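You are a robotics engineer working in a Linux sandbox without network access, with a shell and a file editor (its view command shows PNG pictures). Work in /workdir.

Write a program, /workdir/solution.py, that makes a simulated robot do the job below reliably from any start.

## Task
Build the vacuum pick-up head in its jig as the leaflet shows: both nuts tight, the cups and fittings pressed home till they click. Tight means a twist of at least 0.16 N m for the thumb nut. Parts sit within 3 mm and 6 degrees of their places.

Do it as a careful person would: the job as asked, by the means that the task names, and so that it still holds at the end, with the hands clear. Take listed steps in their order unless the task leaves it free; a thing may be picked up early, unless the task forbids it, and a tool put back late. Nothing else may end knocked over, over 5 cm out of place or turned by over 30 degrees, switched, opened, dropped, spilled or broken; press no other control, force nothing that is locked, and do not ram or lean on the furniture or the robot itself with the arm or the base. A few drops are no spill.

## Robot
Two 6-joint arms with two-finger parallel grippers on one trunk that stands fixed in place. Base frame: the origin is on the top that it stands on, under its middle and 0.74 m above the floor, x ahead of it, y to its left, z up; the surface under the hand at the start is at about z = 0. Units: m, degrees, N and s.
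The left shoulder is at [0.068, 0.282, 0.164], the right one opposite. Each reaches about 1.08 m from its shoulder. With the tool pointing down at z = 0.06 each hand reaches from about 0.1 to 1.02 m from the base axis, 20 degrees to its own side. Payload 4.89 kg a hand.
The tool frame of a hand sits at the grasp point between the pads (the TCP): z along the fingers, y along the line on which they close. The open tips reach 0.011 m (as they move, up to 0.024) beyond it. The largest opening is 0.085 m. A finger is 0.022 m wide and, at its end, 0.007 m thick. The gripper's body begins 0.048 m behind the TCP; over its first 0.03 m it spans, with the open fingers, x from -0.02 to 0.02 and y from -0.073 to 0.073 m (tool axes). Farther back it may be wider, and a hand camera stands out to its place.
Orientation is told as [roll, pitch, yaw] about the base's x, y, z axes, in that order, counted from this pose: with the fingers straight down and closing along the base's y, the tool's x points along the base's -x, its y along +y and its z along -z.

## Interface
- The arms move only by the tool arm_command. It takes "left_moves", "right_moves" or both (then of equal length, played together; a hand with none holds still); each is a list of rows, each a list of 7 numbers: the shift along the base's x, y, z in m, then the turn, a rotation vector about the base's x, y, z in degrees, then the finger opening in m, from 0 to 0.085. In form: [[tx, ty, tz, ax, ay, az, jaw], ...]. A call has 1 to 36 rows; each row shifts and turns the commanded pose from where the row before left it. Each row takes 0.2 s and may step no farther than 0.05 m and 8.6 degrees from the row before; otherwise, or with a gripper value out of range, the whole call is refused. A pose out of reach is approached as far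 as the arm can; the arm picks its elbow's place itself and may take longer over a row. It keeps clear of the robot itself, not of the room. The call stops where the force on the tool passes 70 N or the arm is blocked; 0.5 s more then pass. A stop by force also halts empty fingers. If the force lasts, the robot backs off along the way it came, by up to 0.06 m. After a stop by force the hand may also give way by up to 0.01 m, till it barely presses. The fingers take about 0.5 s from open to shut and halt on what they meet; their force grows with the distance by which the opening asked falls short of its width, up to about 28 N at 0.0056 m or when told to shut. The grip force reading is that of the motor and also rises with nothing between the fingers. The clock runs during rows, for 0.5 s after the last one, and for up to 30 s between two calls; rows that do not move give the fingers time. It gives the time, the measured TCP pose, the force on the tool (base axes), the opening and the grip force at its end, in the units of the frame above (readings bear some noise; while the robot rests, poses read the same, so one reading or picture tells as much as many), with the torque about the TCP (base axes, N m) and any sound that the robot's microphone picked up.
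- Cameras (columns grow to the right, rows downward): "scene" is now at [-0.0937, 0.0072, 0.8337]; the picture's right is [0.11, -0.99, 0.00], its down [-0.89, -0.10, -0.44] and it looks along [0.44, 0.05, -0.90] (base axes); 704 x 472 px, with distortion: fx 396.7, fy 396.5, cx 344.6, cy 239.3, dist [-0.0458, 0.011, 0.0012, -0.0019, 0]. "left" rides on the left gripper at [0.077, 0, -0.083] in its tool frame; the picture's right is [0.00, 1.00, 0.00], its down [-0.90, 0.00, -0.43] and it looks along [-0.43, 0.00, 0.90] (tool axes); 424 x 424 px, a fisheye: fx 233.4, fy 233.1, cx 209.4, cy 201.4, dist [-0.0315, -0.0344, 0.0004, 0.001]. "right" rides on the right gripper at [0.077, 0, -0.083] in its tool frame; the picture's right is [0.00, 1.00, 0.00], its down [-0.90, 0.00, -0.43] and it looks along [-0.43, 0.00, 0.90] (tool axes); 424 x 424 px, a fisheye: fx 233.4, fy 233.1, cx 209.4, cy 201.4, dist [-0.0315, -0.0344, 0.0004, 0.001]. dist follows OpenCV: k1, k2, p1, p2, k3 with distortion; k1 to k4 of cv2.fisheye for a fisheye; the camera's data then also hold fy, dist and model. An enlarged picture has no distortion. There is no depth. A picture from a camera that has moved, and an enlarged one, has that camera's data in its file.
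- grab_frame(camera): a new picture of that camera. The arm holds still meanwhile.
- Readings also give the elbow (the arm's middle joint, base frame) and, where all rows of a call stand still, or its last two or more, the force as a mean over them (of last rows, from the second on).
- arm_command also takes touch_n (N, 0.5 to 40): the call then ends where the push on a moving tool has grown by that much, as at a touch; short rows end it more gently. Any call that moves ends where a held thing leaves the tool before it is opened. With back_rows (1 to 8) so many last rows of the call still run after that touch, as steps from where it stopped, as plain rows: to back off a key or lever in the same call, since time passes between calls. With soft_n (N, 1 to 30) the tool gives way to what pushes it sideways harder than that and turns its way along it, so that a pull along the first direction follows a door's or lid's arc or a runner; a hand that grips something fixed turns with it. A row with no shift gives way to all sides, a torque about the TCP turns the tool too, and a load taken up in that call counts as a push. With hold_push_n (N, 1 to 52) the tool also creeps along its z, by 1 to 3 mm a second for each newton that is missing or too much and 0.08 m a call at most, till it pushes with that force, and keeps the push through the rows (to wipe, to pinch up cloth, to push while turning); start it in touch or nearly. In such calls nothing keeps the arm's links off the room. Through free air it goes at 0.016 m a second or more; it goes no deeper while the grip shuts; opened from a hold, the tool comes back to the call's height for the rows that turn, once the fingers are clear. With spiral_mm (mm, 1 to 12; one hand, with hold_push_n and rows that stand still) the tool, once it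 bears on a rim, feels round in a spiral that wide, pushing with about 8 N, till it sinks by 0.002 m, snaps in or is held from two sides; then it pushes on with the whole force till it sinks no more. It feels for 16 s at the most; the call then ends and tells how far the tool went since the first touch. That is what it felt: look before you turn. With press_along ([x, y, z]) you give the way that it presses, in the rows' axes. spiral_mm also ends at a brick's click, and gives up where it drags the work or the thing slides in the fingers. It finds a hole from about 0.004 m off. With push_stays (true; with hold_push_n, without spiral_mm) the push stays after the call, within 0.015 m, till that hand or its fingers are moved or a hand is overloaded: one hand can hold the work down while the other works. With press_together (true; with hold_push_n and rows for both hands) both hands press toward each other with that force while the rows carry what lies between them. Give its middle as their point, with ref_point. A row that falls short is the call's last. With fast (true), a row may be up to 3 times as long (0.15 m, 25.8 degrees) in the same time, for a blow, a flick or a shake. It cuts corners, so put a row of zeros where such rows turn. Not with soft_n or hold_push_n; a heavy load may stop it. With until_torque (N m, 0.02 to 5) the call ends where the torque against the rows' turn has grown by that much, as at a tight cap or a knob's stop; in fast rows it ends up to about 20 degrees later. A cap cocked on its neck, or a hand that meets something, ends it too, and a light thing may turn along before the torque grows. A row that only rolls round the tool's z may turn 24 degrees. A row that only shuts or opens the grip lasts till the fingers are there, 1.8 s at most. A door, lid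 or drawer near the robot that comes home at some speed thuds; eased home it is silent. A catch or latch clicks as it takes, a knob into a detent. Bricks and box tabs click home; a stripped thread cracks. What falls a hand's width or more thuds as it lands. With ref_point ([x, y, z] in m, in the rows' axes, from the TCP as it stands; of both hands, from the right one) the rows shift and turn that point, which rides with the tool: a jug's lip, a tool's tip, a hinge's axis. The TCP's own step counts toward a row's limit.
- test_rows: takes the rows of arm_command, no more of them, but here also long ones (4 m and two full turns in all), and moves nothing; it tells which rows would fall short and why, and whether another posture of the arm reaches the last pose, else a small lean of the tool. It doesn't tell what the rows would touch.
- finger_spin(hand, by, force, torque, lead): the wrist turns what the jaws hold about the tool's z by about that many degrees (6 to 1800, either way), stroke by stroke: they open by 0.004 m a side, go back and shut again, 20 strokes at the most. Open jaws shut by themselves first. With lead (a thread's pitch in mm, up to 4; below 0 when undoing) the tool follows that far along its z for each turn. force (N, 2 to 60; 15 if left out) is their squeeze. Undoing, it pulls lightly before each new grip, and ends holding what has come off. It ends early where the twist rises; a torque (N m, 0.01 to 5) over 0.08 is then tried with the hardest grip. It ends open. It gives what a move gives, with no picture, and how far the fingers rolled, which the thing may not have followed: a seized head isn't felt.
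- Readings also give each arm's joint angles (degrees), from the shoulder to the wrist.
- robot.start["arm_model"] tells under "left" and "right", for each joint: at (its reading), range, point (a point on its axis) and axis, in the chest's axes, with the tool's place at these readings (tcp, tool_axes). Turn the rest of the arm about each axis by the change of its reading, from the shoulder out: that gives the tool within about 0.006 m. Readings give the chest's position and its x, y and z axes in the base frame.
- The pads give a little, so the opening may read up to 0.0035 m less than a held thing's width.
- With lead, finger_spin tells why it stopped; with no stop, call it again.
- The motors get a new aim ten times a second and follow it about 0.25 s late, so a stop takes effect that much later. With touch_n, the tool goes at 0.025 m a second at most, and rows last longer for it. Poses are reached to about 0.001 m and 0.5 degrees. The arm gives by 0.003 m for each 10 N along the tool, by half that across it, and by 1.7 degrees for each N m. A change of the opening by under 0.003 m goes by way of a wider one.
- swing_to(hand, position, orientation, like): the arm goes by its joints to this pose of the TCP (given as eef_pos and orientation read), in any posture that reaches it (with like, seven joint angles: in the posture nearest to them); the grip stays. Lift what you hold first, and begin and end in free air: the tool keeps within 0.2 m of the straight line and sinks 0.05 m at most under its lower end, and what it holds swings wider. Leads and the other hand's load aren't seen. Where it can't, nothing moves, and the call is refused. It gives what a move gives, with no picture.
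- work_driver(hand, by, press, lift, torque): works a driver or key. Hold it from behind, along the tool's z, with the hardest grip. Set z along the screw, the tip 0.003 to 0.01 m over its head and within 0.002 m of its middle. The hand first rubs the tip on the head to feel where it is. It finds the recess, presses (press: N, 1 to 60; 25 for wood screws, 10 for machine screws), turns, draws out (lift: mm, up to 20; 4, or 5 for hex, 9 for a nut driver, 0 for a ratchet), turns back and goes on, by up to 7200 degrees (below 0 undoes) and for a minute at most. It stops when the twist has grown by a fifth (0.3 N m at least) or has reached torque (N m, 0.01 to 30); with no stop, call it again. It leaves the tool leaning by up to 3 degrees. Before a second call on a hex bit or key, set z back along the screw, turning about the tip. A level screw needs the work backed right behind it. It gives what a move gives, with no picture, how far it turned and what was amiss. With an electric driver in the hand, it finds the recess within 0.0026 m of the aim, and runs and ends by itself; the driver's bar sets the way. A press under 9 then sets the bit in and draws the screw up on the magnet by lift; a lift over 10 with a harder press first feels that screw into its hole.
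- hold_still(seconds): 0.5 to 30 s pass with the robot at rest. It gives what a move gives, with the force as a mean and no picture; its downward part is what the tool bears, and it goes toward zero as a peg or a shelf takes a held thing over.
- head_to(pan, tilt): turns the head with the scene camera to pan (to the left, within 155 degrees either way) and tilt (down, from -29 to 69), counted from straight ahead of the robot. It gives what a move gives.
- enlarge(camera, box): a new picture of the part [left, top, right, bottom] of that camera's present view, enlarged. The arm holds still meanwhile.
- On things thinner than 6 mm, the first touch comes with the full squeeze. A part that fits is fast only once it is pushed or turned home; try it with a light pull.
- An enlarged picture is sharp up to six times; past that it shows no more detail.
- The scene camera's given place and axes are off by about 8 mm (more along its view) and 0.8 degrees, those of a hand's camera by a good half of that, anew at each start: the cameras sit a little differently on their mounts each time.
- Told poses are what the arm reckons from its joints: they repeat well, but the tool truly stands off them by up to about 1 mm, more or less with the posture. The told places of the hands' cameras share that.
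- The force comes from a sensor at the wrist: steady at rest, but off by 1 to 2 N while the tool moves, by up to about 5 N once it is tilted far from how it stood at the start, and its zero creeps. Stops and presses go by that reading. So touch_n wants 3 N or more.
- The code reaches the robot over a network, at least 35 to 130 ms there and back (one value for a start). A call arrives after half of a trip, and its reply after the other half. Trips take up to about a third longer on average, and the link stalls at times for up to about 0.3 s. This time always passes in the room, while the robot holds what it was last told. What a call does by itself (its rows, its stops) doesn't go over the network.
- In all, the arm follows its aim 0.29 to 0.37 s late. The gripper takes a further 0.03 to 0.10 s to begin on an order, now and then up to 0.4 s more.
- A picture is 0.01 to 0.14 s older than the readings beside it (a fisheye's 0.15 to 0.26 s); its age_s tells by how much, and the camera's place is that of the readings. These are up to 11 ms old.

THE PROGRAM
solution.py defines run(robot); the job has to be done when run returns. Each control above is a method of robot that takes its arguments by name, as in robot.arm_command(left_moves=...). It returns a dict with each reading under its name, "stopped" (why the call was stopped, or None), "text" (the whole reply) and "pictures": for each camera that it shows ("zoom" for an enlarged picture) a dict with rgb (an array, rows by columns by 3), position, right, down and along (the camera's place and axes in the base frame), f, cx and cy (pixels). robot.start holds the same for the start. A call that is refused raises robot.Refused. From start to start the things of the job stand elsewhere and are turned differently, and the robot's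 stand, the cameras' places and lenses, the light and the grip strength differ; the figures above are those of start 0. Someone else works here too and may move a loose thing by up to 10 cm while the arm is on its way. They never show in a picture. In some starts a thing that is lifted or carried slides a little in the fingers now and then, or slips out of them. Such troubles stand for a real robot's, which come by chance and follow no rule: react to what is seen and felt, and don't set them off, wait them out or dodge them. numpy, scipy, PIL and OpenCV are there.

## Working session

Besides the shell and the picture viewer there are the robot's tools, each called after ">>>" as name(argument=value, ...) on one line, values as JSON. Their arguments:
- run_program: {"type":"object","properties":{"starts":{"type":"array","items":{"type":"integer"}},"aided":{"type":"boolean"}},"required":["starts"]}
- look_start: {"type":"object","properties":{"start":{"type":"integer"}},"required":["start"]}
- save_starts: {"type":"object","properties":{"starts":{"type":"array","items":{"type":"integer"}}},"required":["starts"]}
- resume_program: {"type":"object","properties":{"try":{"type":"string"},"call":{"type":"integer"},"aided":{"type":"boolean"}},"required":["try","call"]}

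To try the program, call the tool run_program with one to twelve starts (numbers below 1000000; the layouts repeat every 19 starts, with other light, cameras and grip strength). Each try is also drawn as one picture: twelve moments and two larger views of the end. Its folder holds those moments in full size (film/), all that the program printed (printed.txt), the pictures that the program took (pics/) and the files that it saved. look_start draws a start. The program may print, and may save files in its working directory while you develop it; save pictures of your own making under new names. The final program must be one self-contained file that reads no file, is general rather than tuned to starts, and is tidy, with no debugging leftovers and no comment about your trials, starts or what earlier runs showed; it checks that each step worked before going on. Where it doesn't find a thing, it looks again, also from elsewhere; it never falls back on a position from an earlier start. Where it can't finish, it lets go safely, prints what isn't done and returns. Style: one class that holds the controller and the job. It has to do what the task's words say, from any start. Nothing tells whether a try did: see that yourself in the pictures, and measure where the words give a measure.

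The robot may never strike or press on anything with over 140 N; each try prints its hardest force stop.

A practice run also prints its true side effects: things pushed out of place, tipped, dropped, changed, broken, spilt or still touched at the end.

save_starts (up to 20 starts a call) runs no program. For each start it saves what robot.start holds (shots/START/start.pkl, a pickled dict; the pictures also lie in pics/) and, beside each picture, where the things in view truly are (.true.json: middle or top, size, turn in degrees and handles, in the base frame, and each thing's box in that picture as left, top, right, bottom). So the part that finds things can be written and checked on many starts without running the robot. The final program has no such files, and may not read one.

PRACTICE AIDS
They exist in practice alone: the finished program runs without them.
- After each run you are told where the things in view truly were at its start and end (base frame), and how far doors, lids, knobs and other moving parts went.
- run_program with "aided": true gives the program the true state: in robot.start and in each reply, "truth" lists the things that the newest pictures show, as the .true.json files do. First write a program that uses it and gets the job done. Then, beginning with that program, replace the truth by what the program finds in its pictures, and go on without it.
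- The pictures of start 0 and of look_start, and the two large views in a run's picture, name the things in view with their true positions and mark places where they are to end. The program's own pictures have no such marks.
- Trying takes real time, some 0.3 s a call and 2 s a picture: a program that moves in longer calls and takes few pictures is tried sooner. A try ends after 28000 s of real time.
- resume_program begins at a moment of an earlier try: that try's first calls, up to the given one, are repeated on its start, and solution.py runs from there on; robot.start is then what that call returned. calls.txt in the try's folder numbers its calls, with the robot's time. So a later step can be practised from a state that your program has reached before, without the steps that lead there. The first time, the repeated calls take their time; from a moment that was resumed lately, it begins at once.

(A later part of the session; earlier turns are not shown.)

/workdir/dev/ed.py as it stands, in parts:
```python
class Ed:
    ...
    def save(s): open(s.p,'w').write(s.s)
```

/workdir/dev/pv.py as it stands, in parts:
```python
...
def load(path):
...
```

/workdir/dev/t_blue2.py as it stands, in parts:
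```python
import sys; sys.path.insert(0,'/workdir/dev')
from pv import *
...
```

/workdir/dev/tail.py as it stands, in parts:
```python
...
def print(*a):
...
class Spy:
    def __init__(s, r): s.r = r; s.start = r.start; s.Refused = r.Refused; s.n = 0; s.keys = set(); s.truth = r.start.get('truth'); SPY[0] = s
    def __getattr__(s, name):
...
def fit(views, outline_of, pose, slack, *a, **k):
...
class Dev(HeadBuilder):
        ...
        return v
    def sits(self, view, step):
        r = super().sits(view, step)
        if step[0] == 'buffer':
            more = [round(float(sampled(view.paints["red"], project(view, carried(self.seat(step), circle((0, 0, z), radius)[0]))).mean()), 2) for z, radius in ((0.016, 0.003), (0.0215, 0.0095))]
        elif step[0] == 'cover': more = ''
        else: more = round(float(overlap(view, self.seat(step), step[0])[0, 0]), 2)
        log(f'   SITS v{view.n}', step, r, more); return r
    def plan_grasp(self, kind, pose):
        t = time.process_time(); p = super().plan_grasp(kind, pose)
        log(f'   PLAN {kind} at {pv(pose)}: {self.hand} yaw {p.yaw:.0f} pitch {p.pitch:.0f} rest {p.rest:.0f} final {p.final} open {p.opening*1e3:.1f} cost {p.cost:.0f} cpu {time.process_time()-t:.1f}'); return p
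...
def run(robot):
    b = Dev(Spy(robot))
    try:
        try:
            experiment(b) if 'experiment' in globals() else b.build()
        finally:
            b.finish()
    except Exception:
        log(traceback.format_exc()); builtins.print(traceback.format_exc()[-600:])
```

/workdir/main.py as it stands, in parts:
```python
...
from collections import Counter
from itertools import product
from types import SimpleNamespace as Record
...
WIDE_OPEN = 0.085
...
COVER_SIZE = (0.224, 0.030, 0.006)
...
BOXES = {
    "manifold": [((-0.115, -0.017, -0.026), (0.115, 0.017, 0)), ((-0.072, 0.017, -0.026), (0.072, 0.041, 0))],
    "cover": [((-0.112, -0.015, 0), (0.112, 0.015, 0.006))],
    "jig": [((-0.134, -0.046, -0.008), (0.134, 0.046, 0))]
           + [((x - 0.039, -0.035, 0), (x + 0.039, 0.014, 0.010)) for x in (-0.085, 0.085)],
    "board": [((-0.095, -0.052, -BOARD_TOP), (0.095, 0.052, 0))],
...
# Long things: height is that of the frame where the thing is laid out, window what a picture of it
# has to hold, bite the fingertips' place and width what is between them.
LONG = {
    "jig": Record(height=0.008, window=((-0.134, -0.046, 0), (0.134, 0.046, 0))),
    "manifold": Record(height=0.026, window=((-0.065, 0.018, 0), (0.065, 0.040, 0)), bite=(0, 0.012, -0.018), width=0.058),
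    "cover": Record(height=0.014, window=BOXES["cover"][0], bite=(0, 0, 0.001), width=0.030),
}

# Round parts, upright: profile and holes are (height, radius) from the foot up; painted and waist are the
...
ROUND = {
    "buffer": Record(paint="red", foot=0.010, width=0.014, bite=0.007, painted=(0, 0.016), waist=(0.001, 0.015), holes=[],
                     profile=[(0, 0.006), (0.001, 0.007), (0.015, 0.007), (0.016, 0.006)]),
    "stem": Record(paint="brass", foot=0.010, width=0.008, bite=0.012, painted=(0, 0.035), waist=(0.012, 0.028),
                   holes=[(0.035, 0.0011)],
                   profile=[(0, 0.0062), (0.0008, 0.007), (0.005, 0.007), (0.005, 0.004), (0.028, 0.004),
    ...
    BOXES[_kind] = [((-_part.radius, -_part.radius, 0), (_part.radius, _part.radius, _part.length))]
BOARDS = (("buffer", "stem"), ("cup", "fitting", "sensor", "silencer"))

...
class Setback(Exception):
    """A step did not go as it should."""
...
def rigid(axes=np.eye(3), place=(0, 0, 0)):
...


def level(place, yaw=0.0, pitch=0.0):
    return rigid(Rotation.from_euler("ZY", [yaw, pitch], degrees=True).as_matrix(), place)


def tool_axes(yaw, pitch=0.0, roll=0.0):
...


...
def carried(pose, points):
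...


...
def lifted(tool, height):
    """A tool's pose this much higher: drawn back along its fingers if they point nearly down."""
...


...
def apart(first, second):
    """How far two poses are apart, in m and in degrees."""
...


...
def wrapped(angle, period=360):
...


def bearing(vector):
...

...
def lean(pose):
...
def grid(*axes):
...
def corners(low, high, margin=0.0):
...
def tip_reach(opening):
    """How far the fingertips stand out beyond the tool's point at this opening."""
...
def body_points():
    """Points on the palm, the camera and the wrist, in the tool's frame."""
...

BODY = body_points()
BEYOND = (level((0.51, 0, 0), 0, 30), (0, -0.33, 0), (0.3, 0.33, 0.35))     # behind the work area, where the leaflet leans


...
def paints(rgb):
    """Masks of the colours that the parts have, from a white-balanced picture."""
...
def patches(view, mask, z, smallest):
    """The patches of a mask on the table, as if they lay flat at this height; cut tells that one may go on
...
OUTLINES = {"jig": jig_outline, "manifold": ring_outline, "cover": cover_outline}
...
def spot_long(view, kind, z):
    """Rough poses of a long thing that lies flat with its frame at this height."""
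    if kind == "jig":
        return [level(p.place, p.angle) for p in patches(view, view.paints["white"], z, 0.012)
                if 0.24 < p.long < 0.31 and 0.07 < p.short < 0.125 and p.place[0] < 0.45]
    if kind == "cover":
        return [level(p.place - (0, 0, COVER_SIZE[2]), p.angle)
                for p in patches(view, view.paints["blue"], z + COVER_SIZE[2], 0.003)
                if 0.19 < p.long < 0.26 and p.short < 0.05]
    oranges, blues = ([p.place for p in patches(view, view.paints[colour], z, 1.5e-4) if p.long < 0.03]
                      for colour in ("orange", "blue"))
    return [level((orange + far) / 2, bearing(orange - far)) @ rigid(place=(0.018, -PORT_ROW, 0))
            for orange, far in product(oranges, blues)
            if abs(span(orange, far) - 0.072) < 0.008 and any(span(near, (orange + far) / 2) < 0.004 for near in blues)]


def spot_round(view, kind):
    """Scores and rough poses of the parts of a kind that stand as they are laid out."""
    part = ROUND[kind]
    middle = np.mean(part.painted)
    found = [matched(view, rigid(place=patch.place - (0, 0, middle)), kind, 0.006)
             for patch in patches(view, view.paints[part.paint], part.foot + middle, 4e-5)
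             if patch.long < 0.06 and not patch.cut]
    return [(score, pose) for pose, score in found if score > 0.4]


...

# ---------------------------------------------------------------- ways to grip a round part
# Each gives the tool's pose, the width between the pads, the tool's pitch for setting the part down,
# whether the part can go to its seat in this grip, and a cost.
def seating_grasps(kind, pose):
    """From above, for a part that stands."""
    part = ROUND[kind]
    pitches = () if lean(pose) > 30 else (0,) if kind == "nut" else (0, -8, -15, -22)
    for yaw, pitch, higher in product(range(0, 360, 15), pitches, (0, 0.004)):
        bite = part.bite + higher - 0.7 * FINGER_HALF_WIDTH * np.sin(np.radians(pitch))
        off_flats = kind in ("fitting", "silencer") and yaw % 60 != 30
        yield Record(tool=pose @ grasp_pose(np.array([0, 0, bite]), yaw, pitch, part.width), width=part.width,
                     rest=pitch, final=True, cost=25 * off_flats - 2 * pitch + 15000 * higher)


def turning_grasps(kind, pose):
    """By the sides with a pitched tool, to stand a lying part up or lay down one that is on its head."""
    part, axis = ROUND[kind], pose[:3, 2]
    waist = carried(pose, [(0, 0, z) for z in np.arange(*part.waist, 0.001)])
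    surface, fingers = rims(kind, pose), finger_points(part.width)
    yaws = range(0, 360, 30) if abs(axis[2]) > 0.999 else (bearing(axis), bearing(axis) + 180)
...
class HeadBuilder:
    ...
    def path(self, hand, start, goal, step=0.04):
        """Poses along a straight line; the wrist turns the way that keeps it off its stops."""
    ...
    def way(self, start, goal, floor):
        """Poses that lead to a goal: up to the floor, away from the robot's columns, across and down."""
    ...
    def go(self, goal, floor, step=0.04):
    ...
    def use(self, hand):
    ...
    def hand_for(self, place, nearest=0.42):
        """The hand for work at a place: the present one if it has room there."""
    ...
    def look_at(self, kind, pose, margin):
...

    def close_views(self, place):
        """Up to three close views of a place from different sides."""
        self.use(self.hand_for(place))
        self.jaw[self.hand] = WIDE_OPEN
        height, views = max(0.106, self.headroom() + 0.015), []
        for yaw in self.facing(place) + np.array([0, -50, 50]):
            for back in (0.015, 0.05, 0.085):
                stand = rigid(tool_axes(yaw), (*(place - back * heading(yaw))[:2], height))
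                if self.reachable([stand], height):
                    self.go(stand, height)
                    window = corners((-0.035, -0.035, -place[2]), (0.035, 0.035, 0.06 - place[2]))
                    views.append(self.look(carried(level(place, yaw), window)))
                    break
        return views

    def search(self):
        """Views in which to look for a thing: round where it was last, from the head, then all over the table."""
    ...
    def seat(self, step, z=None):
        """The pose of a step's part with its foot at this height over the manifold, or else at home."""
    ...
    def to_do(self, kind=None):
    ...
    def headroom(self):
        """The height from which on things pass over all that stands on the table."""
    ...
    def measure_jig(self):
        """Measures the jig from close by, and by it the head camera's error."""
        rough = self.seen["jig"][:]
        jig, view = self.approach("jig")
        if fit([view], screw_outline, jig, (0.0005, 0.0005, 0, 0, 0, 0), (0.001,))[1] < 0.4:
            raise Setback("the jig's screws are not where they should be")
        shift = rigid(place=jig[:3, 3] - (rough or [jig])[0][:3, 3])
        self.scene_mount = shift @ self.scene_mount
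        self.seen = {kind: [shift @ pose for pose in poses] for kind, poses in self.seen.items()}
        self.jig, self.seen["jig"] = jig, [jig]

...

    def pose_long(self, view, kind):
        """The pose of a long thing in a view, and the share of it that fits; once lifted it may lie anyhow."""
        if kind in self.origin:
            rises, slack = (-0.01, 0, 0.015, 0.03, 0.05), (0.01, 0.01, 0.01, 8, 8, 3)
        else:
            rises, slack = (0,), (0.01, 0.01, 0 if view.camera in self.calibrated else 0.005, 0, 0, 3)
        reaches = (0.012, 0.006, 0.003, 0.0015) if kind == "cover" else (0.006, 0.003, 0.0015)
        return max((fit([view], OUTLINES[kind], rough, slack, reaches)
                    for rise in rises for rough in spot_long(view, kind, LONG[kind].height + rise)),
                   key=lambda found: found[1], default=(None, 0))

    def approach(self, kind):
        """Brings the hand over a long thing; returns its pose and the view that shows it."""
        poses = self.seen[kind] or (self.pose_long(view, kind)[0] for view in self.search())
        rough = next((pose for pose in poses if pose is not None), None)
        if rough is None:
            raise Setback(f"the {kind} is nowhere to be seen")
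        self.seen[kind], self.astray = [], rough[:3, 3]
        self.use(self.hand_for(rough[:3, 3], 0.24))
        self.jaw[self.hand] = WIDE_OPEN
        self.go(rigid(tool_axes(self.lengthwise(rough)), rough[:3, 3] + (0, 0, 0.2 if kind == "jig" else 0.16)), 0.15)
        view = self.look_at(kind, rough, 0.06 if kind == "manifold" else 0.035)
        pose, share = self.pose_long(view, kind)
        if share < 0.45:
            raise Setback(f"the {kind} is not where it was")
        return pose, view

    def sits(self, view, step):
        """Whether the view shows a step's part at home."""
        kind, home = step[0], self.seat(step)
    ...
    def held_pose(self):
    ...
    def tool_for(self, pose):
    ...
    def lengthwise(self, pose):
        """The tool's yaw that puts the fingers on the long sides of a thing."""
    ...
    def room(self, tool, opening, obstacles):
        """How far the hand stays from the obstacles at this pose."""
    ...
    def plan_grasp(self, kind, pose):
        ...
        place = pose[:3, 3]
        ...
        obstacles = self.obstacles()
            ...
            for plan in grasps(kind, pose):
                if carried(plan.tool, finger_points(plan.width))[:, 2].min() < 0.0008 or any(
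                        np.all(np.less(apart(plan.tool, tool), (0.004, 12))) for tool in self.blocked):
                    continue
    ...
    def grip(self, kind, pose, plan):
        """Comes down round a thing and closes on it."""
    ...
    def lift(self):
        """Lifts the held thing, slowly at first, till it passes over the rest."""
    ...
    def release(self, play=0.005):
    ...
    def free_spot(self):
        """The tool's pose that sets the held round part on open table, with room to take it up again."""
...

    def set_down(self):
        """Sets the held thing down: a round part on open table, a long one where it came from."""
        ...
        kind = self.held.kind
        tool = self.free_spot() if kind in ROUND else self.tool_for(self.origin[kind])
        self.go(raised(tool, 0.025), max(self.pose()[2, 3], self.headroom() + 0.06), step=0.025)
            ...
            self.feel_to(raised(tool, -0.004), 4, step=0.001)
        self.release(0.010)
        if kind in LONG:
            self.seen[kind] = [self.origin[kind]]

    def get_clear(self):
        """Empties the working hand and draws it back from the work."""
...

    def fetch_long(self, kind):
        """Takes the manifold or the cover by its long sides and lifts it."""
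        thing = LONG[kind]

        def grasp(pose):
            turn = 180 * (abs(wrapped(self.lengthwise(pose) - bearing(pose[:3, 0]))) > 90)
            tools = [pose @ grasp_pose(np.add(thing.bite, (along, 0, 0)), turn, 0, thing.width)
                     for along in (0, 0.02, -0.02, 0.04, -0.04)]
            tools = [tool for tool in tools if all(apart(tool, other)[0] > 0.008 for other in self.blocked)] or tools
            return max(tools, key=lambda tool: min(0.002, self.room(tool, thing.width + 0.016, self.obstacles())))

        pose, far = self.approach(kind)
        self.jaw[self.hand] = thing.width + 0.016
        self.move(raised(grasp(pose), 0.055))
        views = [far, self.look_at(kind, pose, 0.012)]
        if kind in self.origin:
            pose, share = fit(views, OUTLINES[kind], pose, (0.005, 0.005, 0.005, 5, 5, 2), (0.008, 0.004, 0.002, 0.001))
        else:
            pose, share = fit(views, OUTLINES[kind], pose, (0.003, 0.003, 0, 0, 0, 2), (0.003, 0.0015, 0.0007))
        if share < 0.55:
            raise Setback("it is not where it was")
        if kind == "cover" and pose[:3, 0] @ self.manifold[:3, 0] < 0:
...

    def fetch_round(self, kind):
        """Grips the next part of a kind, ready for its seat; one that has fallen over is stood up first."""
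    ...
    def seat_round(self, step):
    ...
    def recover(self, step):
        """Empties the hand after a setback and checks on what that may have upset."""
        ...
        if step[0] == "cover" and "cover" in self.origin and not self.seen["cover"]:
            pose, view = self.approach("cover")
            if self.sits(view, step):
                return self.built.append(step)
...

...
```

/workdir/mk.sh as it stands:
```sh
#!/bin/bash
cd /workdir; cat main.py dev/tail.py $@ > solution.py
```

```bash
cd /workdir; cat dev/ed.py; cat > /tmp/e1.py <<'E'
import sys; sys.path.insert(0,'/workdir/dev')
from ed import Ed
rep=Ed()
rep("from itertools import product","from itertools import chain, product")
rep('''# has to hold, bite the fingertips' place and width what is between them.
''','''# has to hold, section its sides and faces, depth how far the fingertips go below its top and span how
# far from its middle they can hold it.
''')
rep('''    "manifold": Record(height=0.026, window=((-0.065, 0.018, 0), (0.065, 0.040, 0)), bite=(0, 0.012, -0.018), width=0.058),
    "cover": Record(height=0.014, window=BOXES["cover"][0], bite=(0, 0, 0.001), width=0.030),
''','''    "manifold": Record(height=0.026, window=((-0.065, 0.018, 0), (0.065, 0.040, 0)),
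                       section=((-0.017, 0.041), (-0.026, 0)), depth=0.018, span=0.06),
    "cover": Record(height=0.014, window=BOXES["cover"][0], section=((-0.015, 0.015), (0, 0.006)), depth=0.005, span=0.1),
''')
rep('''def level(place, yaw=0.0, pitch=0.0):
    return rigid(Rotation.from_euler("ZY", [yaw, pitch], degrees=True).as_matrix(), place)
''','''def level(place, yaw=0.0, pitch=0.0, roll=0.0):
    return rigid(Rotation.from_euler("ZYX", [yaw, pitch, roll], degrees=True).as_matrix(), place)
''')
rep('''BODY = body_points()
''','''BODY = body_points()
TABLE = (np.eye(4), (-1, -1, -1), (1, 1, -0.0005))
''')
rep('''    if kind == "cover":
        return [level(p.place - (0, 0, COVER_SIZE[2]), p.angle)
                for p in patches(view, view.paints["blue"], z + COVER_SIZE[2], 0.003)
                if 0.19 < p.long < 0.26 and p.short < 0.05]
''','''    if kind == "cover":
        size = int(0.008 * view.f * -view.pose[2, 2] / (view.pose[2, 3] - z)) | 1     # wider than the manifold's blue rings
        mask = cv2.morphologyEx(view.paints["blue"].astype(np.uint8), cv2.MORPH_OPEN,
                                cv2.getStructuringElement(cv2.MORPH_ELLIPSE, (size, size)))
        return [level(p.place - (0, 0, COVER_SIZE[2]), p.angle) for p in patches(view, mask, z + COVER_SIZE[2], 0.0015)
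                if 0.18 < p.long < 0.29 and p.short < 0.06]
''')
rep('''def spot_round(view, kind):''','''def pose_long(views, kind, rise=0):
    """The pose of a long thing and the share of it that fits. From one view it is taken to lie as it is laid out,
    give or take the rise; with more views it may lie anyhow."""
    height, reaches = LONG[kind].height, (0.012, 0.006, 0.003, 0.0015)[kind != "cover":]
    if len(views) == 1:
        starts, slack = spot_long(views[0], kind, height), (0.01, 0.01, rise, 0, 0, 3)
    else:
        roughs = [next(chain(*(spot_long(view, kind, height + rise) for view in views)), None) for rise in RISES]
        starts = [rough @ level((0, 0, 0), roll=roll) for rough in roughs if rough is not None for roll in (0, -40, 40)]
        slack = (0.01, 0.01, 0.01, 8, 5, 3)
    pose, share = max((fit(views, OUTLINES[kind], start, slack, reaches) for start in starts),
                      key=lambda found: found[1], default=(None, 0))
    if kind == "cover" and share and lean(pose) > 90:
        pose = pose @ level((0, 0, COVER_SIZE[2]), roll=180)
    return pose, share


def spot_round(view, kind):''')
rep('''BOARDS = (("buffer"''','''RISES = (-0.01, 0.005, 0.025, 0.05)     # heights at which a fallen long thing is sought, over that of its laying out
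BOARDS = (("buffer"''')
rep('''# ---------------------------------------------------------------- ways to grip a round part
# Each gives the tool's pose, the width between the pads, the tool's pitch for setting the part down,
# whether the part can go to its seat in this grip, and a cost.
''','''# ---------------------------------------------------------------- ways to grip
# Each gives the tool's pose, the width between the pads, whether the part can go to its seat in this grip,
# a cost and, for a round part, the tool's pitch for setting it down.
def long_grasps(kind, pose, turn):
    """By the long sides; a thing that leans may need a grip that is shallow, askew or near an end."""
    thing = LONG[kind]
    yaw, pitch, roll = Rotation.from_matrix(pose[:3, :3]).as_euler("ZYX", degrees=True)
    tilts = {np.clip(share * wrapped(roll, 90), -30, 30) for share in (1, 0.6, 0.3, 0)}
    for along, tilt, depth in product(np.arange(-thing.span, thing.span + 0.01, 0.02), tilts,
                                      (thing.depth, 0.003, 0.0015, -0.003, -0.01)):
        axes = tool_axes(yaw, pitch, tilt) @ level((0, 0, 0), turn)[:3, :3]
        x, y, z = (carried(pose, grid([along], *thing.section)) @ axes).T
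        tips = depth + max(z[y > y.max() - 0.002].min(), z[y < y.min() + 0.002].min())
        yield Record(tool=rigid(axes, axes @ (x.mean(), y.mean(), tips - tip_reach(np.ptp(y)))), width=np.ptp(y),
                     final=lean(pose) < 5 and depth == thing.depth and abs(along) < 0.05,
                     cost=500 * abs(along) + 2 * abs(wrapped(roll - tilt, 90)) + 150 * (1 - depth / thing.depth))


''')
# close views of any size
rep('''    def close_views(self, place):
        """Up to three close views of a place from different sides."""''','''    def close_views(self, place, size=0.035):
        """Up to three close views, from different sides, of what lies this far round a place."""''')
rep("height, views = max(0.106, self.headroom() + 0.015), []","height, views = max(0.106, self.headroom() + 0.015, size + 0.04), []")
rep("corners((-0.035, -0.035, -place[2]), (0.035, 0.035, 0.06 - place[2]))","corners((-size, -size, -place[2]), (size, size, 0.06 - place[2]))")
s=rep.s
a=s.index('    def pose_long(self, view, kind):'); b=s.index('    def sits(self')
rep(s[a:b],'''    def approach(self, kind):
        """Brings the hand over a long thing; returns its pose and the views that show it."""
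        last_seen, self.seen[kind] = self.seen[kind], []
        for rough in chain(last_seen, (pose for view in self.search() for pose in spot_long(view, kind, LONG[kind].height))):
            self.astray = place = rough[:3, 3]
            self.use(self.hand_for(place, 0.24))
            self.jaw[self.hand] = WIDE_OPEN
            self.go(rigid(tool_axes(self.lengthwise(rough)), place + (0, 0, 0.2 if kind == "jig" else 0.16)), 0.15)
            views = [self.look_at(kind, rough, 0.06 if kind == "manifold" else 0.035)]
            pose, share = pose_long(views, kind, 0 if self.hand in self.calibrated else 0.005)
            if kind in self.origin or (kind == "cover" and share < 0.8):
                views += self.close_views(place, 0.13)
                pose, share = pose_long(views, kind)
            if share > 0.45:
                return pose, views
        raise Setback(f"the {kind} is nowhere to be seen")

''')
rep('''        jig, view = self.approach("jig")
        if fit([view], screw''','''        jig, views = self.approach("jig")
        if fit(views, screw''')
s=rep.s
a=s.index('    def fetch_long(self'); b=s.index('    def fetch_round(self')
rep(s[a:b],'''    def fetch_long(self, kind):
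        """Takes the manifold or the cover by its long sides and lifts it."""
        pose, views = self.approach(kind)
        self.go(lifted(self.plan_long(kind, pose).tool, max(0.055, self.headroom() - pose[2, 3] - 0.02)), 0)
        if len(views) > 1:
            slack, reaches = (0.003, 0.003, 0.003, 4, 2, 2), (0.004, 0.002, 0.001)
        else:
            slack, reaches = (0.003, 0.003, 0, 0, 0, 2), (0.003, 0.0015, 0.0007)
        pose, share = fit(views + [self.look_at(kind, pose, 0.012)], OUTLINES[kind], pose, slack, reaches)
        if share < 0.55:
            raise Setback("it is not where it was")
        if kind == "cover" and pose[:3, 0] @ self.manifold[:3, 0] < 0:
            pose = pose @ level((0, 0, 0), 180)
        plan = self.plan_long(kind, pose)
        self.grip(kind, pose, plan)
        self.origin.setdefault(kind, level(pose[:3, 3], bearing(pose[:3, 0])))
        self.lift()
        if not plan.final:
            raise Setback("it lay askew and has to be laid down anew")

''')
rep('''    def plan_grasp(self, kind, pose):''','''    def is_blocked(self, plan):
        return any(np.all(np.less(apart(plan.tool, tool), (0.004, 12))) for tool in self.blocked)

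    def plan_long(self, kind, pose):
        """The best way to grip a long thing that has room for the fingers; sets the opening for it."""
        turn = 180 * (abs(wrapped(self.lengthwise(pose) - bearing(pose[:3, 0]))) > 90)
        obstacles = self.obstacles() + [TABLE]
        for plan in sorted(long_grasps(kind, pose, turn), key=lambda plan: plan.cost):
            for play in (0.016, 0.008):
                self.jaw[self.hand] = min(plan.width + play, WIDE_OPEN)
                if not self.is_blocked(plan) and self.room(plan.tool, self.jaw[self.hand], obstacles) > 0.0005:
                    return plan
        self.blocked = []
        raise Setback("there is no way to grip it")

    def plan_grasp(self, kind, pose):''')
rep('''[:, 2].min() < 0.0008 or any(
                        np.all(np.less(apart(plan.tool, tool), (0.004, 12))) for tool in self.blocked):''','''[:, 2].min() < 0.0008 or self.is_blocked(plan):''')
rep('''    def set_down(self):''','''    def first_spot(self):
        """The tool's pose that lays the held long thing where it lay at first, as flat as the grip allows."""
        kind, origin = self.held.kind, self.origin[self.held.kind]
        tools = [self.tool_for(origin @ level((0, 0, 0), turn)) for turn in (0, 180)]
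        yaw, pitch, roll = min(map(tool_angles, tools), key=lambda angles: abs(wrapped(angles[0] - self.lengthwise(origin))))
        tool = rigid(tool_axes(yaw, pitch, np.clip(roll, -25, 25)))
        now, then = (carried(pose, grid([0], *LONG[kind].section)) for pose in (tool @ self.held.pose, origin))
        tool[:3, 3] = *(then - now).mean(0)[:2], then[:, 2].min() - now[:, 2].min()
        return tool

    def set_down(self):''')
rep("self.free_spot() if kind in ROUND else self.tool_for(self.origin[kind])","self.free_spot() if kind in ROUND else self.first_spot()")
rep('''        self.release(0.010)
        if kind in LONG:''','''        self.release(0.010 if kind in ROUND else 0.025)
        if kind in LONG:''')
rep('''            pose, view = self.approach("cover")
            if self.sits(view, step):''','''            pose, views = self.approach("cover")
            if self.sits(views[0], step):''')
rep.save()
E
python3 /tmp/e1.py; python3 -c "import main"
```

```text
class Ed:
    def __init__(s,p='/workdir/main.py'): s.p=p; s.s=open(p).read()
    def __call__(s,a,b,n=1):
        assert s.s.count(a)==n,(a,s.s.count(a))
        s.s=s.s.replace(a,b)
    def save(s): open(s.p,'w').write(s.s)
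```

```bash
cd /workdir; cat > /tmp/e2.py <<'E'
import sys; sys.path.insert(0,'/workdir/dev')
from ed import Ed
rep=Ed()
rep("self.go(lifted(self.plan_long(kind, pose).tool, max(0.055, self.headroom() - pose[2, 3] - 0.02)), 0)",
    "self.go(lifted(self.plan_long(kind, pose).tool, max(0.055, self.headroom() - pose[2, 3])), self.pose()[2, 3])")
rep('''        self.release(0.010 if kind in ROUND else 0.025)
        if kind in LONG:
            self.seen[kind] = [self.origin[kind]]
''','''        if kind in LONG:
            self.seen[kind] = [level(self.held_pose()[:3, 3], bearing(self.held_pose()[:3, 0]))]
        self.release(0.010 if kind in ROUND else 0.025)
''')
rep.save()
rep=Ed('/workdir/dev/tail.py')
rep('''    b = Dev(Spy(robot))
''','''    if 'RESUME' in globals():
        b = Dev.__new__(Dev); vars(b).update(pickle.load(open(RESUME, 'rb'))); b.robot = Spy(robot); b.now = robot.start
        b.lens = {c: b.robot.grab_frame(camera=c)['pictures'][c] for c in ('left', 'right', 'scene')}
        b.now = b.robot.hold_still(seconds=0.5)
    else: b = Dev(Spy(robot))
''')
rep.save()
E
python3 /tmp/e2.py
cat > dev/x6.py <<'E'


# ---- practice only: the cover is dropped again and again
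import os, re
RESUME = '/workdir/runs/016_start24/s0198.pkl'
RNG = np.random.default_rng(5)
def truth(b, name):
    return [(np.round(np.array(t.get('middle', t.get('top'))) * 1e3).tolist(), t.get('turn')) for t in b.robot.truth or [] if name in str(t.get('name', t))]
def settle_cover(b):
    step = ('cover', 0, 0)
    for k in range(6):
        try:
            b.recover(step); return True
        except Setback as e: print('  cover:', e)
def experiment(b):
    step = ('cover', 0, 0)
    b.origin['cover'] = b.seen['cover'][0]; b.seen['cover'] = []; b.astray = np.array([0.225, 0.035, 0.08]); b.jaw[b.hand] = 0.03
    for trial in range(8):
        ok = settle_cover(b)
        print('recovered' if ok else 'FAILED', 'todo', [s[0] for s in b.to_do()[:2]])
        if not ok or step in b.built: return
        while b.to_do()[0] != step:
            try: b.seat_round(b.to_do()[0])
            except Setback as e: print(e); b.get_clear()
        b.fetch_long('cover')
        goal = b.tool_for(b.seat(step, 0.0445))
        poses = [b.pose()]
        for g in b.way(b.pose(), goal, b.pose()[2, 3]): poses += b.path(b.hand, poses[-1], g, 0.02)
        rows = b.rows(b.hand, poses[1:])[:36]; k = int(len(rows) * (1 - 0.6 * RNG.random() ** 1.5)) - 1
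        for r in rows[k:]: r[6] = 0.045
        b.astray = poses[k][:3, 3]; b.held = None; b.jaw[b.hand] = 0.045
        b.now = b.robot.arm_command(**{b.hand + '_moves': rows[:k + 2]})
        print('DROPPED at', np.round(b.astray * 1e3))
E
./mk.sh dev/x6.py; sed -n 205,212p runs/016_start24/calls.txt | cut -c1-150
```

```text
205 323.2 s arm_command
206 325.0 s arm_command
207 326.6 s arm_command
208 331.0 s arm_command
209 332.1 s arm_command
210 333.7 s arm_command
211 333.7 s test_rows
212 336.9 s arm_command
```

>>> resume_program(try="016_start24", call=210, aided=true)

```text
start 24: the program crashed; ended at 335 s after 4 calls; force stops 0; side effects: none; picture: runs/017_start24/film.png
truly, at the start (base frame, m): vacuum manifold middle [0.447, 0.208, 0.021], turned -100.0 degrees; cover plate middle [0.404, -0.16, 0.017], turned -105.0 degrees; cup stem middle [0.302, 0.39, 0.028], turned -96.0 degrees; stem buffer middle [0.246, 0.35, 0.018], turned -96.0 degrees; cup stem middle [0.298, 0.344, 0.028], turned -96.0 degrees; stem buffer middle [0.241, 0.304, 0.018], turned -96.0 degrees; cup stem middle [0.293, 0.299, 0.028], turned -96.0 degrees; stem buffer middle [0.237, 0.258, 0.018], turned -96.0 degrees; cup stem middle [0.289, 0.253, 0.028], turned -96.0 degrees; suction cup middle [0.187, -0.194, 0.022], turned -96.0 degrees; suction cup middle [0.182, -0.239, 0.022], turned -96.0 degrees; suction cup middle [0.177, -0.285, 0.022], turned -96.0 degrees; suction cup middle [0.172, -0.331, 0.022], turned -96.0 degrees; air fitting middle [0.229, -0.291, 0.021], turned -96.0 degrees; air fitting middle [0.239, -0.199, 0.021], turned -96.0 degrees; vacuum sensor middle [0.223, -0.337, 0.027], turned -96.0 degrees
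truly, at the end (base frame, m): vacuum manifold middle [0.237, 0.034, 0.029], turned -90.0 degrees; cover plate middle [0.289, 0.036, 0.009], turned -90.0 degrees; cup stem middle [0.225, -0.026, 0.046], turned -90.0 degrees; cup stem middle [0.225, 0.095, 0.046], turned -90.0 degrees; cup stem middle [0.225, 0.014, 0.046], turned -90.0 degrees; cup stem middle [0.225, 0.054, 0.046], turned -89.0 degrees; suction cup middle [0.187, -0.194, 0.022], turned -96.0 degrees; suction cup middle [0.182, -0.239, 0.022], turned -96.0 degrees; suction cup middle [0.177, -0.285, 0.022], turned -96.0 degrees; suction cup middle [0.172, -0.331, 0.022], turned -96.0 degrees; air fitting middle [0.229, -0.291, 0.021], turned -96.0 degrees; air fitting middle [0.239, -0.199, 0.021], turned -96.0 degrees; vacuum sensor middle [0.223, -0.337, 0.027], turned -96.0 degrees; exhaust silencer middle [0.234, -0.245, 0.027], turned -96.0 degrees; thumb nut middle [0.324, 0.087, 0.008], turned -89.0 degrees; thumb nut middle [0.363, 0.044, 0.008], turned -118.0 degrees
Traceback (most recent call last):
  File "solution.py", line 1597, in run
    b.now = b.robot.hold_still(seconds=0.5)
            ~~~~~~~~~~~~~~~~~~^^^^^^^^^^^^^
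  File "solution.py", line 1535, in call
    rows = kw.get(h + '_moves', [[0] * 7])
                  ~~^~~~~~~~~~
TypeError: unsupported operand type(s) for +: 'function' and 'str'
```

```bash
cd /workdir; sed -i "s/s.n = 0; s.keys/s.n = 0; s.h = 'right'; s.keys/" dev/tail.py; ./mk.sh dev/x6.py
```

```text
(no output)
```

>>> resume_program(try="016_start24", call=210, aided=true)

```text
start 24: the program ran to its end; ended at 987 s after 402 calls; force stops 0; side effects: none; picture: runs/018_start24/film.png
truly, at the start (base frame, m): vacuum manifold middle [0.447, 0.208, 0.021], turned -100.0 degrees; cover plate middle [0.404, -0.16, 0.017], turned -105.0 degrees; cup stem middle [0.302, 0.39, 0.028], turned -96.0 degrees; stem buffer middle [0.246, 0.35, 0.018], turned -96.0 degrees; cup stem middle [0.298, 0.344, 0.028], turned -96.0 degrees; stem buffer middle [0.241, 0.304, 0.018], turned -96.0 degrees; cup stem middle [0.293, 0.299, 0.028], turned -96.0 degrees; stem buffer middle [0.237, 0.258, 0.018], turned -96.0 degrees; cup stem middle [0.289, 0.253, 0.028], turned -96.0 degrees; suction cup middle [0.187, -0.194, 0.022], turned -96.0 degrees; suction cup middle [0.182, -0.239, 0.022], turned -96.0 degrees; suction cup middle [0.177, -0.285, 0.022], turned -96.0 degrees; suction cup middle [0.172, -0.331, 0.022], turned -96.0 degrees; air fitting middle [0.229, -0.291, 0.021], turned -96.0 degrees; air fitting middle [0.239, -0.199, 0.021], turned -96.0 degrees; vacuum sensor middle [0.223, -0.337, 0.027], turned -96.0 degrees
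truly, at the end (base frame, m): vacuum manifold middle [0.237, 0.034, 0.029], turned -90.0 degrees; cover plate middle [0.405, -0.16, 0.017], turned -105.0 degrees; cup stem middle [0.225, -0.026, 0.046], turned -90.0 degrees; cup stem middle [0.225, 0.095, 0.046], turned -90.0 degrees; cup stem middle [0.225, 0.014, 0.046], turned -90.0 degrees; cup stem middle [0.225, 0.054, 0.046], turned -89.0 degrees; suction cup middle [0.187, -0.194, 0.022], turned -96.0 degrees; suction cup middle [0.182, -0.239, 0.022], turned -96.0 degrees; suction cup middle [0.177, -0.285, 0.022], turned -96.0 degrees; suction cup middle [0.172, -0.331, 0.022], turned -96.0 degrees; air fitting middle [0.229, -0.291, 0.021], turned -96.0 degrees; air fitting middle [0.239, -0.199, 0.021], turned -96.0 degrees; vacuum sensor middle [0.223, -0.337, 0.027], turned -96.0 degrees; exhaust silencer middle [0.234, -0.245, 0.027], turned -96.0 degrees; thumb nut middle [0.325, 0.087, 0.008], turned -89.0 degrees; thumb nut middle [0.363, 0.044, 0.008], turned -118.0 degrees
#36   cover: it lay askew and has to be laid down anew
#44 recovered todo ['cover', 'nut']
#63 DROPPED at [316. -63. 102.]
#103 recovered todo ['cover', 'nut']
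#122 DROPPED at [317. -63. 102.]
#155   cover: it slipped out of the fingers
#196 recovered todo ['cover', 'nut']
#215 DROPPED at [277. -22. 102.]
#248   cover: it lay askew and has to be laid down anew
#256 recovered todo ['cover', 'nut']
#275 DROPPED at [251.   6. 103.]
#305   cover: the fingers met something on their way down
#335   cover: the fingers met something on their way down
#368   cover: it lay askew and has to be laid down anew
#376 recovered todo ['cover', 'nut']
#402 Not in place: 1 cover, 2 nut, 2 fitting, 1 sensor, 1 silencer, 4 cup.
Traceback (most recent call last):
  File "solution.py", line 1601, in run
    experiment(b) if 'experiment' in globals() else b.build()
    ~~~~~~~~~~^^^
  File "solution.py", line 1630, in experiment
    b.fetch_long('cover')
    ~~~~~~~~~~~~^^^^^^^^^
  File "solution.py", line 1287, in fetch_long
    raise Setback("it lay askew and has to be laid down anew")
<run_path>.Setback: it lay askew and has to be laid down anew
```

```bash
cd /workdir; awk '/^#36[0-9] /,0' runs/018_start24/log.txt | grep -v "test every" | cut -c1-190 | awk '!/fit v\[[0-9]+, [0-9]+, [0-9]+, [0-9]+\]/ || (NR%4==0)' | head -70
```

```text
#360 t910.0 arm_ r n19 j85  -> [257.2, -15.4, 170.0] [0.1, -0.3, 98.3] F[-1.0, -0.9, 0.5] M[0.12, -0.13, -0.02] w85.1 g0.1 
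   fit v[352, 355, 358, 361] cover_outline share 0.99 pose [255.6 -0.4 33.3] ypr[-93.   -0.   -1.6] delta [9.8 19.5 21.9] ypr[ -0.3  -0.3 -41.6]
   fit v[352, 355, 358, 361] cover_outline share 0.99 pose [255.6 -0.4 33.3] ypr[-93.    0.   -1.5] delta [-1.7 0.3 -5.7] ypr[-0.4  0.  -1.5]
   fit v[352, 355, 358, 361] cover_outline share 0.99 pose [255.6 -0.4 33.4] ypr[-93.   -0.   -1.8] delta [-9.9 19.6 -23.6] ypr[-0.4  0.3 38.2]
#362 t914.1 arm_ r n10 j46  -> [252.7, -100.1, 113.4] [1.2, 0.2, 87.2] F[-0.5, -0.8, 1.1] M[0.1, -0.05, -0.01] w46.4 g0.1 
   fit v[352, 355, 358, 361, 363] cover_outline share 0.96 pose [255.6 -0.4 33.4] ypr[-93.   -0.1  -1.6] delta [-0.0 -0.0 0.0] ypr[-0. -0. -0.]
#364 t915.7 arm_ r n3 j46  -> [252.7, -100.3, 110.3] [1.7, 0.2, 86.7] F[-0.8, -1.1, 1.2] M[0.15, -0.11, -0.01] w46.4 g0.0 
#365 t920.1 arm_ r n18 j46 {'touch_n': 6} -> [250.9, -100.0, 57.8] [1.7, -0.2, 87.2] F[-0.7, -1.2, 0.8] M[0.17, -0.09, -0.03] w46.4 g0.1 
#366 t921.9 arm_ r n1 j0  -> [250.9, -100.1, 57.8] [1.7, -0.2, 87.2] F[-0.9, -1.0, 1.2] M[0.12, -0.11, -0.01] w30.1 g29.6 
#367 t923.7 arm_ r n5 j0  -> [250.5, -100.4, 70.0] [1.7, 0.0, 87.2] F[-0.3, -0.6, -0.7] M[-0.01, -0.02, -0.03] w30.1 g30.0 
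#368 t925.0 arm_ r n3 j0  -> [251.9, -100.4, 100.5] [1.8, -0.4, 87.2] F[-0.9, -0.7, -1.0] M[0.01, -0.11, -0.02] w30.1 g29.9 
PRINT   cover: it lay askew and has to be laid down anew
== get_clear
== set_down
#369 t929.4 arm_ r n18 j0  -> [378.8, -257.4, 63.0] [0.1, 0.2, 75.2] F[-0.8, -1.0, -0.1] M[0.03, -0.06, 0.0] w30.1 g29.6 
#370 t931.5 arm_ r n7 j0 {'touch_n': 4} -> [379.4, -257.2, 43.1] [-0.3, -0.3, 75.2] F[-0.3, -1.2, 0.0] M[0.08, 0.0, -0.01] w30.1 g30.3 
#371 t933.7 arm_ r n9 j0 {'touch_n': 4} -> [379.2, -257.4, 38.6] [-0.2, -0.3, 75.2] F[-0.4, -1.0, 1.6] M[0.08, 0.0, -0.02] w30.1 g30.2 stopped in row 8 (right hand): TOUCH
#372 t934.9 arm_ r n1 j55  -> [379.3, -257.4, 38.6] [0.2, -0.2, 75.2] F[-0.8, -0.7, 1.0] M[0.1, -0.09, -0.03] w55.7 g0.1 
#373 t936.9 arm_ r n6 j55  -> [379.3, -257.4, 83.3] [0.2, -0.2, 75.2] F[-0.6, -0.8, 0.2] M[0.12, -0.06, -0.02] w55.7 g0.0 
#374 t938.6 arm_ r n5 j55  -> [379.2, -257.1, 124.9] [0.2, -0.2, 75.2] F[-0.6, -1.3, 0.1] M[0.19, -0.06, -0.02] w55.7 g0.0 
== recount stem
#375 t942.5 arm_ r n16 j85  -> [225.3, 34.6, 134.1] [-0.4, 0.1, -0.1] F[-0.6, -1.0, 0.6] M[0.15, -0.08, -0.02] w85.1 g0.0 
   fit v[376] outline share 0.72 pose [224.8 94.8 27.3] ypr[-0.1  0.   0. ] delta [-0.3 0.3 -1.2] ypr[0. 0. 0.]
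   SITS v376 ('stem', -0.06, 0) True 0.79
   fit v[376] outline share 0.66 pose [224.9 54.6 27.1] ypr[-0.1  0.   0. ] delta [-0.2 0.0 -1.4] ypr[0. 0. 0.]
   SITS v376 ('stem', -0.02, 0) True 0.85
   fit v[376] outline share 0.62 pose [224.8 14.7 27.5] ypr[-0.1  0.   0. ] delta [-0.2 0.1 -1.0] ypr[0. 0. 0.]
   SITS v376 ('stem', 0.02, 0) True 0.87
   fit v[376] outline share 0.66 pose [224.7 -25.6 27.0] ypr[-0.1  0.   0. ] delta [-0.2 -0.2 -1.5] ypr[0. 0. 0.]
   SITS v376 ('stem', 0.06, 0) True 0.82
PRINT recovered todo ['cover', 'nut']
== approach cover
#377 t946.7 arm_ r n16 j85  -> [404.6, -160.0, 175.3] [0.0, -0.1, 75.0] F[-0.9, -0.7, 0.7] M[0.1, -0.11, -0.02] w85.1 g0.1 
   fit v[378] cover_outline share 1.00 pose [405.5 -161.0 14.0] ypr[-105.3    0.     0. ] delta [-0.6 0.1 0.0] ypr[-0.1  0.   0. ]
== close_views
#380 t950.5 arm_ r n14 j85  -> [391.0, -165.5, 169.4] [0.3, 0.1, 18.9] F[-0.7, -1.0, 0.7] M[0.12, -0.09, -0.01] w85.1 g0.0 
#383 t954.0 arm_ r n13 j85  -> [391.8, -153.4, 169.8] [-0.1, 0.1, -31.0] F[-1.1, -1.0, 0.8] M[0.15, -0.15, -0.03] w85.1 g0.1 
#386 t958.6 arm_ r n19 j85  -> [399.9, -174.3, 170.1] [0.2, 0.0, 68.7] F[-1.5, -0.5, 0.6] M[0.06, -0.19, -0.02] w85.1 g0.1 
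   fit v[378, 381, 384, 387] cover_outline share 1.00 pose [405.2 -160.9 13.3] ypr[-105.3   -0.    -4.7] delta [2.5 -0.1 9.3] ypr[-0.1 -0.  -4.7]
   fit v[378, 381, 384, 387] cover_outline share 1.00 pose [405.2 -160.9 13.4] ypr[-105.3   -0.    -6.2] delta [-2.3 3.3 -4.6] ypr[-0.1  0.1 33.8]
   fit v[378, 381, 384, 387] cover_outline share 1.00 pose [405.2 -160.9 13.2] ypr[-105.3   -0.    -4.4] delta [-8.7 -17.0 -19.3] ypr[ -0.1  -0.1 -44.4]
#388 t962.4 arm_ r n9 j46  -> [411.6, -162.7, 100.3] [4.6, 0.1, 74.6] F[-0.6, -0.8, 1.3] M[0.12, -0.07, -0.01] w46.4 g0.1 
   fit v[378, 381, 384, 387, 389] cover_outline share 1.00 pose [405.1 -160.8 13.4] ypr[-105.3   -0.    -5.5] delta [-0.0 -0.1 0.1] ypr[-0.  -0.  -0.8]
#390 t964.0 arm_ r n3 j46  -> [412.8, -162.6, 97.5] [5.1, 0.2, 74.6] F[-1.2, -1.2, 1.0] M[0.18, -0.16, -0.03] w46.4 g0.0 
#391 t968.7 arm_ r n20 j46 {'touch_n': 6} -> [407.2, -160.1, 37.2] [5.8, -0.1, 74.6] F[-0.8, -1.2, 1.4] M[0.16, -0.11, -0.03] w46.4 g0.0 
#392 t969.7 arm_ r n1 j46  -> [407.0, -159.2, 37.1] [5.8, -0.1, 74.6] F[-0.7, -1.0, 1.1] M[0.13, -0.1, -0.04] w46.4 g0.1 
#393 t971.5 arm_ r n1 j0  -> [407.1, -159.1, 37.3] [5.8, -0.1, 74.6] F[-1.7, -0.9, 3.9] M[0.1, -0.07, -0.05] w30.4 g29.8 
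#394 t973.1 arm_ r n4 j0  -> [407.1, -159.2, 48.8] [5.8, -0.1, 74.6] F[-0.8, -0.4, -0.4] M[0.06, -0.09, -0.04] w30.4 g29.6 
#395 t974.6 arm_ r n4 j0  -> [411.3, -160.8, 100.9] [5.8, -0.1, 74.6] F[-0.9, -0.9, -0.5] M[0.12, -0.11, -0.04] w30.4 g30.2 
== get_clear
== set_down
#396 t976.2 arm_ r n4 j0  -> [406.2, -158.4, 62.6] [0.0, 0.0, 75.4] F[-0.6, -1.0, 0.4] M[0.13, -0.06, -0.03] w30.4 g29.9 
#397 t978.3 arm_ r n7 j0 {'touch_n': 4} -> [405.8, -158.3, 42.1] [0.0, 0.0, 74.9] F[-0.4, -0.9, 0.2] M[0.12, -0.05, -0.02] w30.4 g30.2 
#398 t980.3 arm_ r n9 j0 {'touch_n': 4} -> [405.9, -158.2, 38.6] [0.0, -0.1, 74.9] F[-0.7, -0.8, 2.1] M[0.15, -0.11, -0.01] w30.4 g29.7 stopped in row 7 (right hand): TOUCH
#399 t981.4 arm_ r n1 j55  -> [405.9, -158.2, 38.6] [0.0, -0.1, 74.9] F[-0.6, -0.9, 1.4] M[0.12, -0.09, -0.02] w55.7 g0.0 
#400 t983.4 arm_ r n6 j55  -> [405.2, -158.4, 83.6] [0.0, -0.1, 74.9] F[-0.3, -1.0, 0.5] M[0.12, -0.03, -0.03] w55.7 g0.1 
#401 t985.1 arm_ r n5 j55  -> [405.6, -158.3, 125.1] [0.0, -0.1, 74.9] F[-0.7, -0.9, 0.6] M[0.1, -0.07, -0.03] w55.7 g0.1 
#402 t986.5 arm_ r n3 j55  -> [405.3, -158.5, 219.7] [0.0, -0.2, 74.9] F[-0.7, -0.5, 0.6] M[0.05, -0.08, -0.03] w55.7 g0.1 
PRINT Not in place: 1 cover, 2 nut, 2 fitting, 1 sensor, 1 silencer, 4 cup.
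Traceback (most recent call last):
  File "solution.py", line 1601, in run
    experiment(b) if 'experiment' in globals() else b.build()
    ~~~~~~~~~~^^^
  File "solution.py", line 1630, in experiment
    b.fetch_long('cover')
    ~~~~~~~~~~~~^^^^^^^^^
  File "solution.py", line 1287, in fetch_long
    raise Setback("it lay askew and has to be laid down anew")
<run_path>.Setback: it lay askew and has to be laid down anew
```

```bash
cd /workdir; grep -E "^#(30[0-6]|33[0-6]) " runs/018_start24/log.txt | cut -c1-200; python3 dev/pv.py 018_start24 2 600 302 332
```

```text
#300 t823.5 arm_ r n19 j85  -> [257.4, -14.8, 170.1] [0.2, 0.0, 98.0] F[-0.9, -0.2, 0.6] M[0.04, -0.13, -0.01] w85.1 g0.1 
#302 t827.4 arm_ r n9 j46  -> [252.4, -59.7, 112.6] [0.0, 0.3, 86.8] F[-0.6, -0.6, 1.3] M[0.08, -0.07, -0.01] w46.4 g0.0 
#304 t828.9 arm_ r n3 j46  -> [252.4, -60.5, 109.8] [0.0, 0.3, 87.3] F[-0.5, 0.0, 1.1] M[-0.01, -0.06, -0.02] w46.4 g0.1 
#305 t832.7 arm_ r n18 j46 {'touch_n': 6} -> [252.7, -60.3, 70.6] [0.2, 0.0, 87.0] F[-0.9, -0.3, 2.2] M[0.05, -0.07, -0.03] w46.4 g0.5 stopped in row 16 (right hand): TOUCH
#306 t834.5 arm_ r n5 j46  -> [252.9, -60.4, 124.8] [0.1, 0.0, 87.0] F[-0.9, -0.6, 0.4] M[0.07, -0.11, -0.02] w46.4 g0.1 
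#330 t866.7 arm_ r n19 j85  -> [257.0, -15.3, 170.4] [0.2, -0.1, 97.9] F[-0.9, -0.3, 0.5] M[0.03, -0.11, -0.02] w85.1 g0.0 
#332 t870.6 arm_ r n9 j46  -> [252.1, -79.6, 112.8] [-0.1, 0.3, 87.4] F[-0.8, -0.6, 0.7] M[0.08, -0.1, -0.01] w46.4 g0.1 
#334 t872.1 arm_ r n3 j46  -> [251.4, -80.4, 109.7] [-0.1, -0.2, 86.9] F[-0.3, -0.9, 0.8] M[0.13, -0.03, -0.03] w46.4 g0.0 
#335 t876.0 arm_ r n18 j46 {'touch_n': 6} -> [251.3, -80.6, 69.1] [0.6, -0.1, 87.0] F[-1.0, -1.3, 0.9] M[0.04, -0.07, 0.01] w46.4 g0.3 stopped in row 16 (right hand): TOUCH
#336 t877.7 arm_ r n5 j46  -> [252.0, -80.7, 125.1] [0.5, -0.2, 86.9] F[-0.8, -0.6, -0.2] M[0.08, -0.1, -0.02] w46.4 g0.0 Traceback (most recent call last):
  File "/workdir/dev/pv.py", line 17, in <module>
    sheet([label(bgr(load(f'/workdir/runs/{run}/v{int(n):04d}.pkl'),0.7),n) for n in sys.argv[4:]],'/tmp/m.png',cols,size)
                     ~~~~^^^^^^^^^^^^^^^^^^^^^^^^^^^^^^^^^^^^^^^^^^
  File "/workdir/dev/pv.py", line 5, in load
    d=pickle.load(open(path,'rb')); v=Record(**d)
                  ~~~~^^^^^^^^^^^
FileNotFoundError: [Errno 2] No such file or directory: '/workdir/runs/018_start24/v0302.pkl'
```

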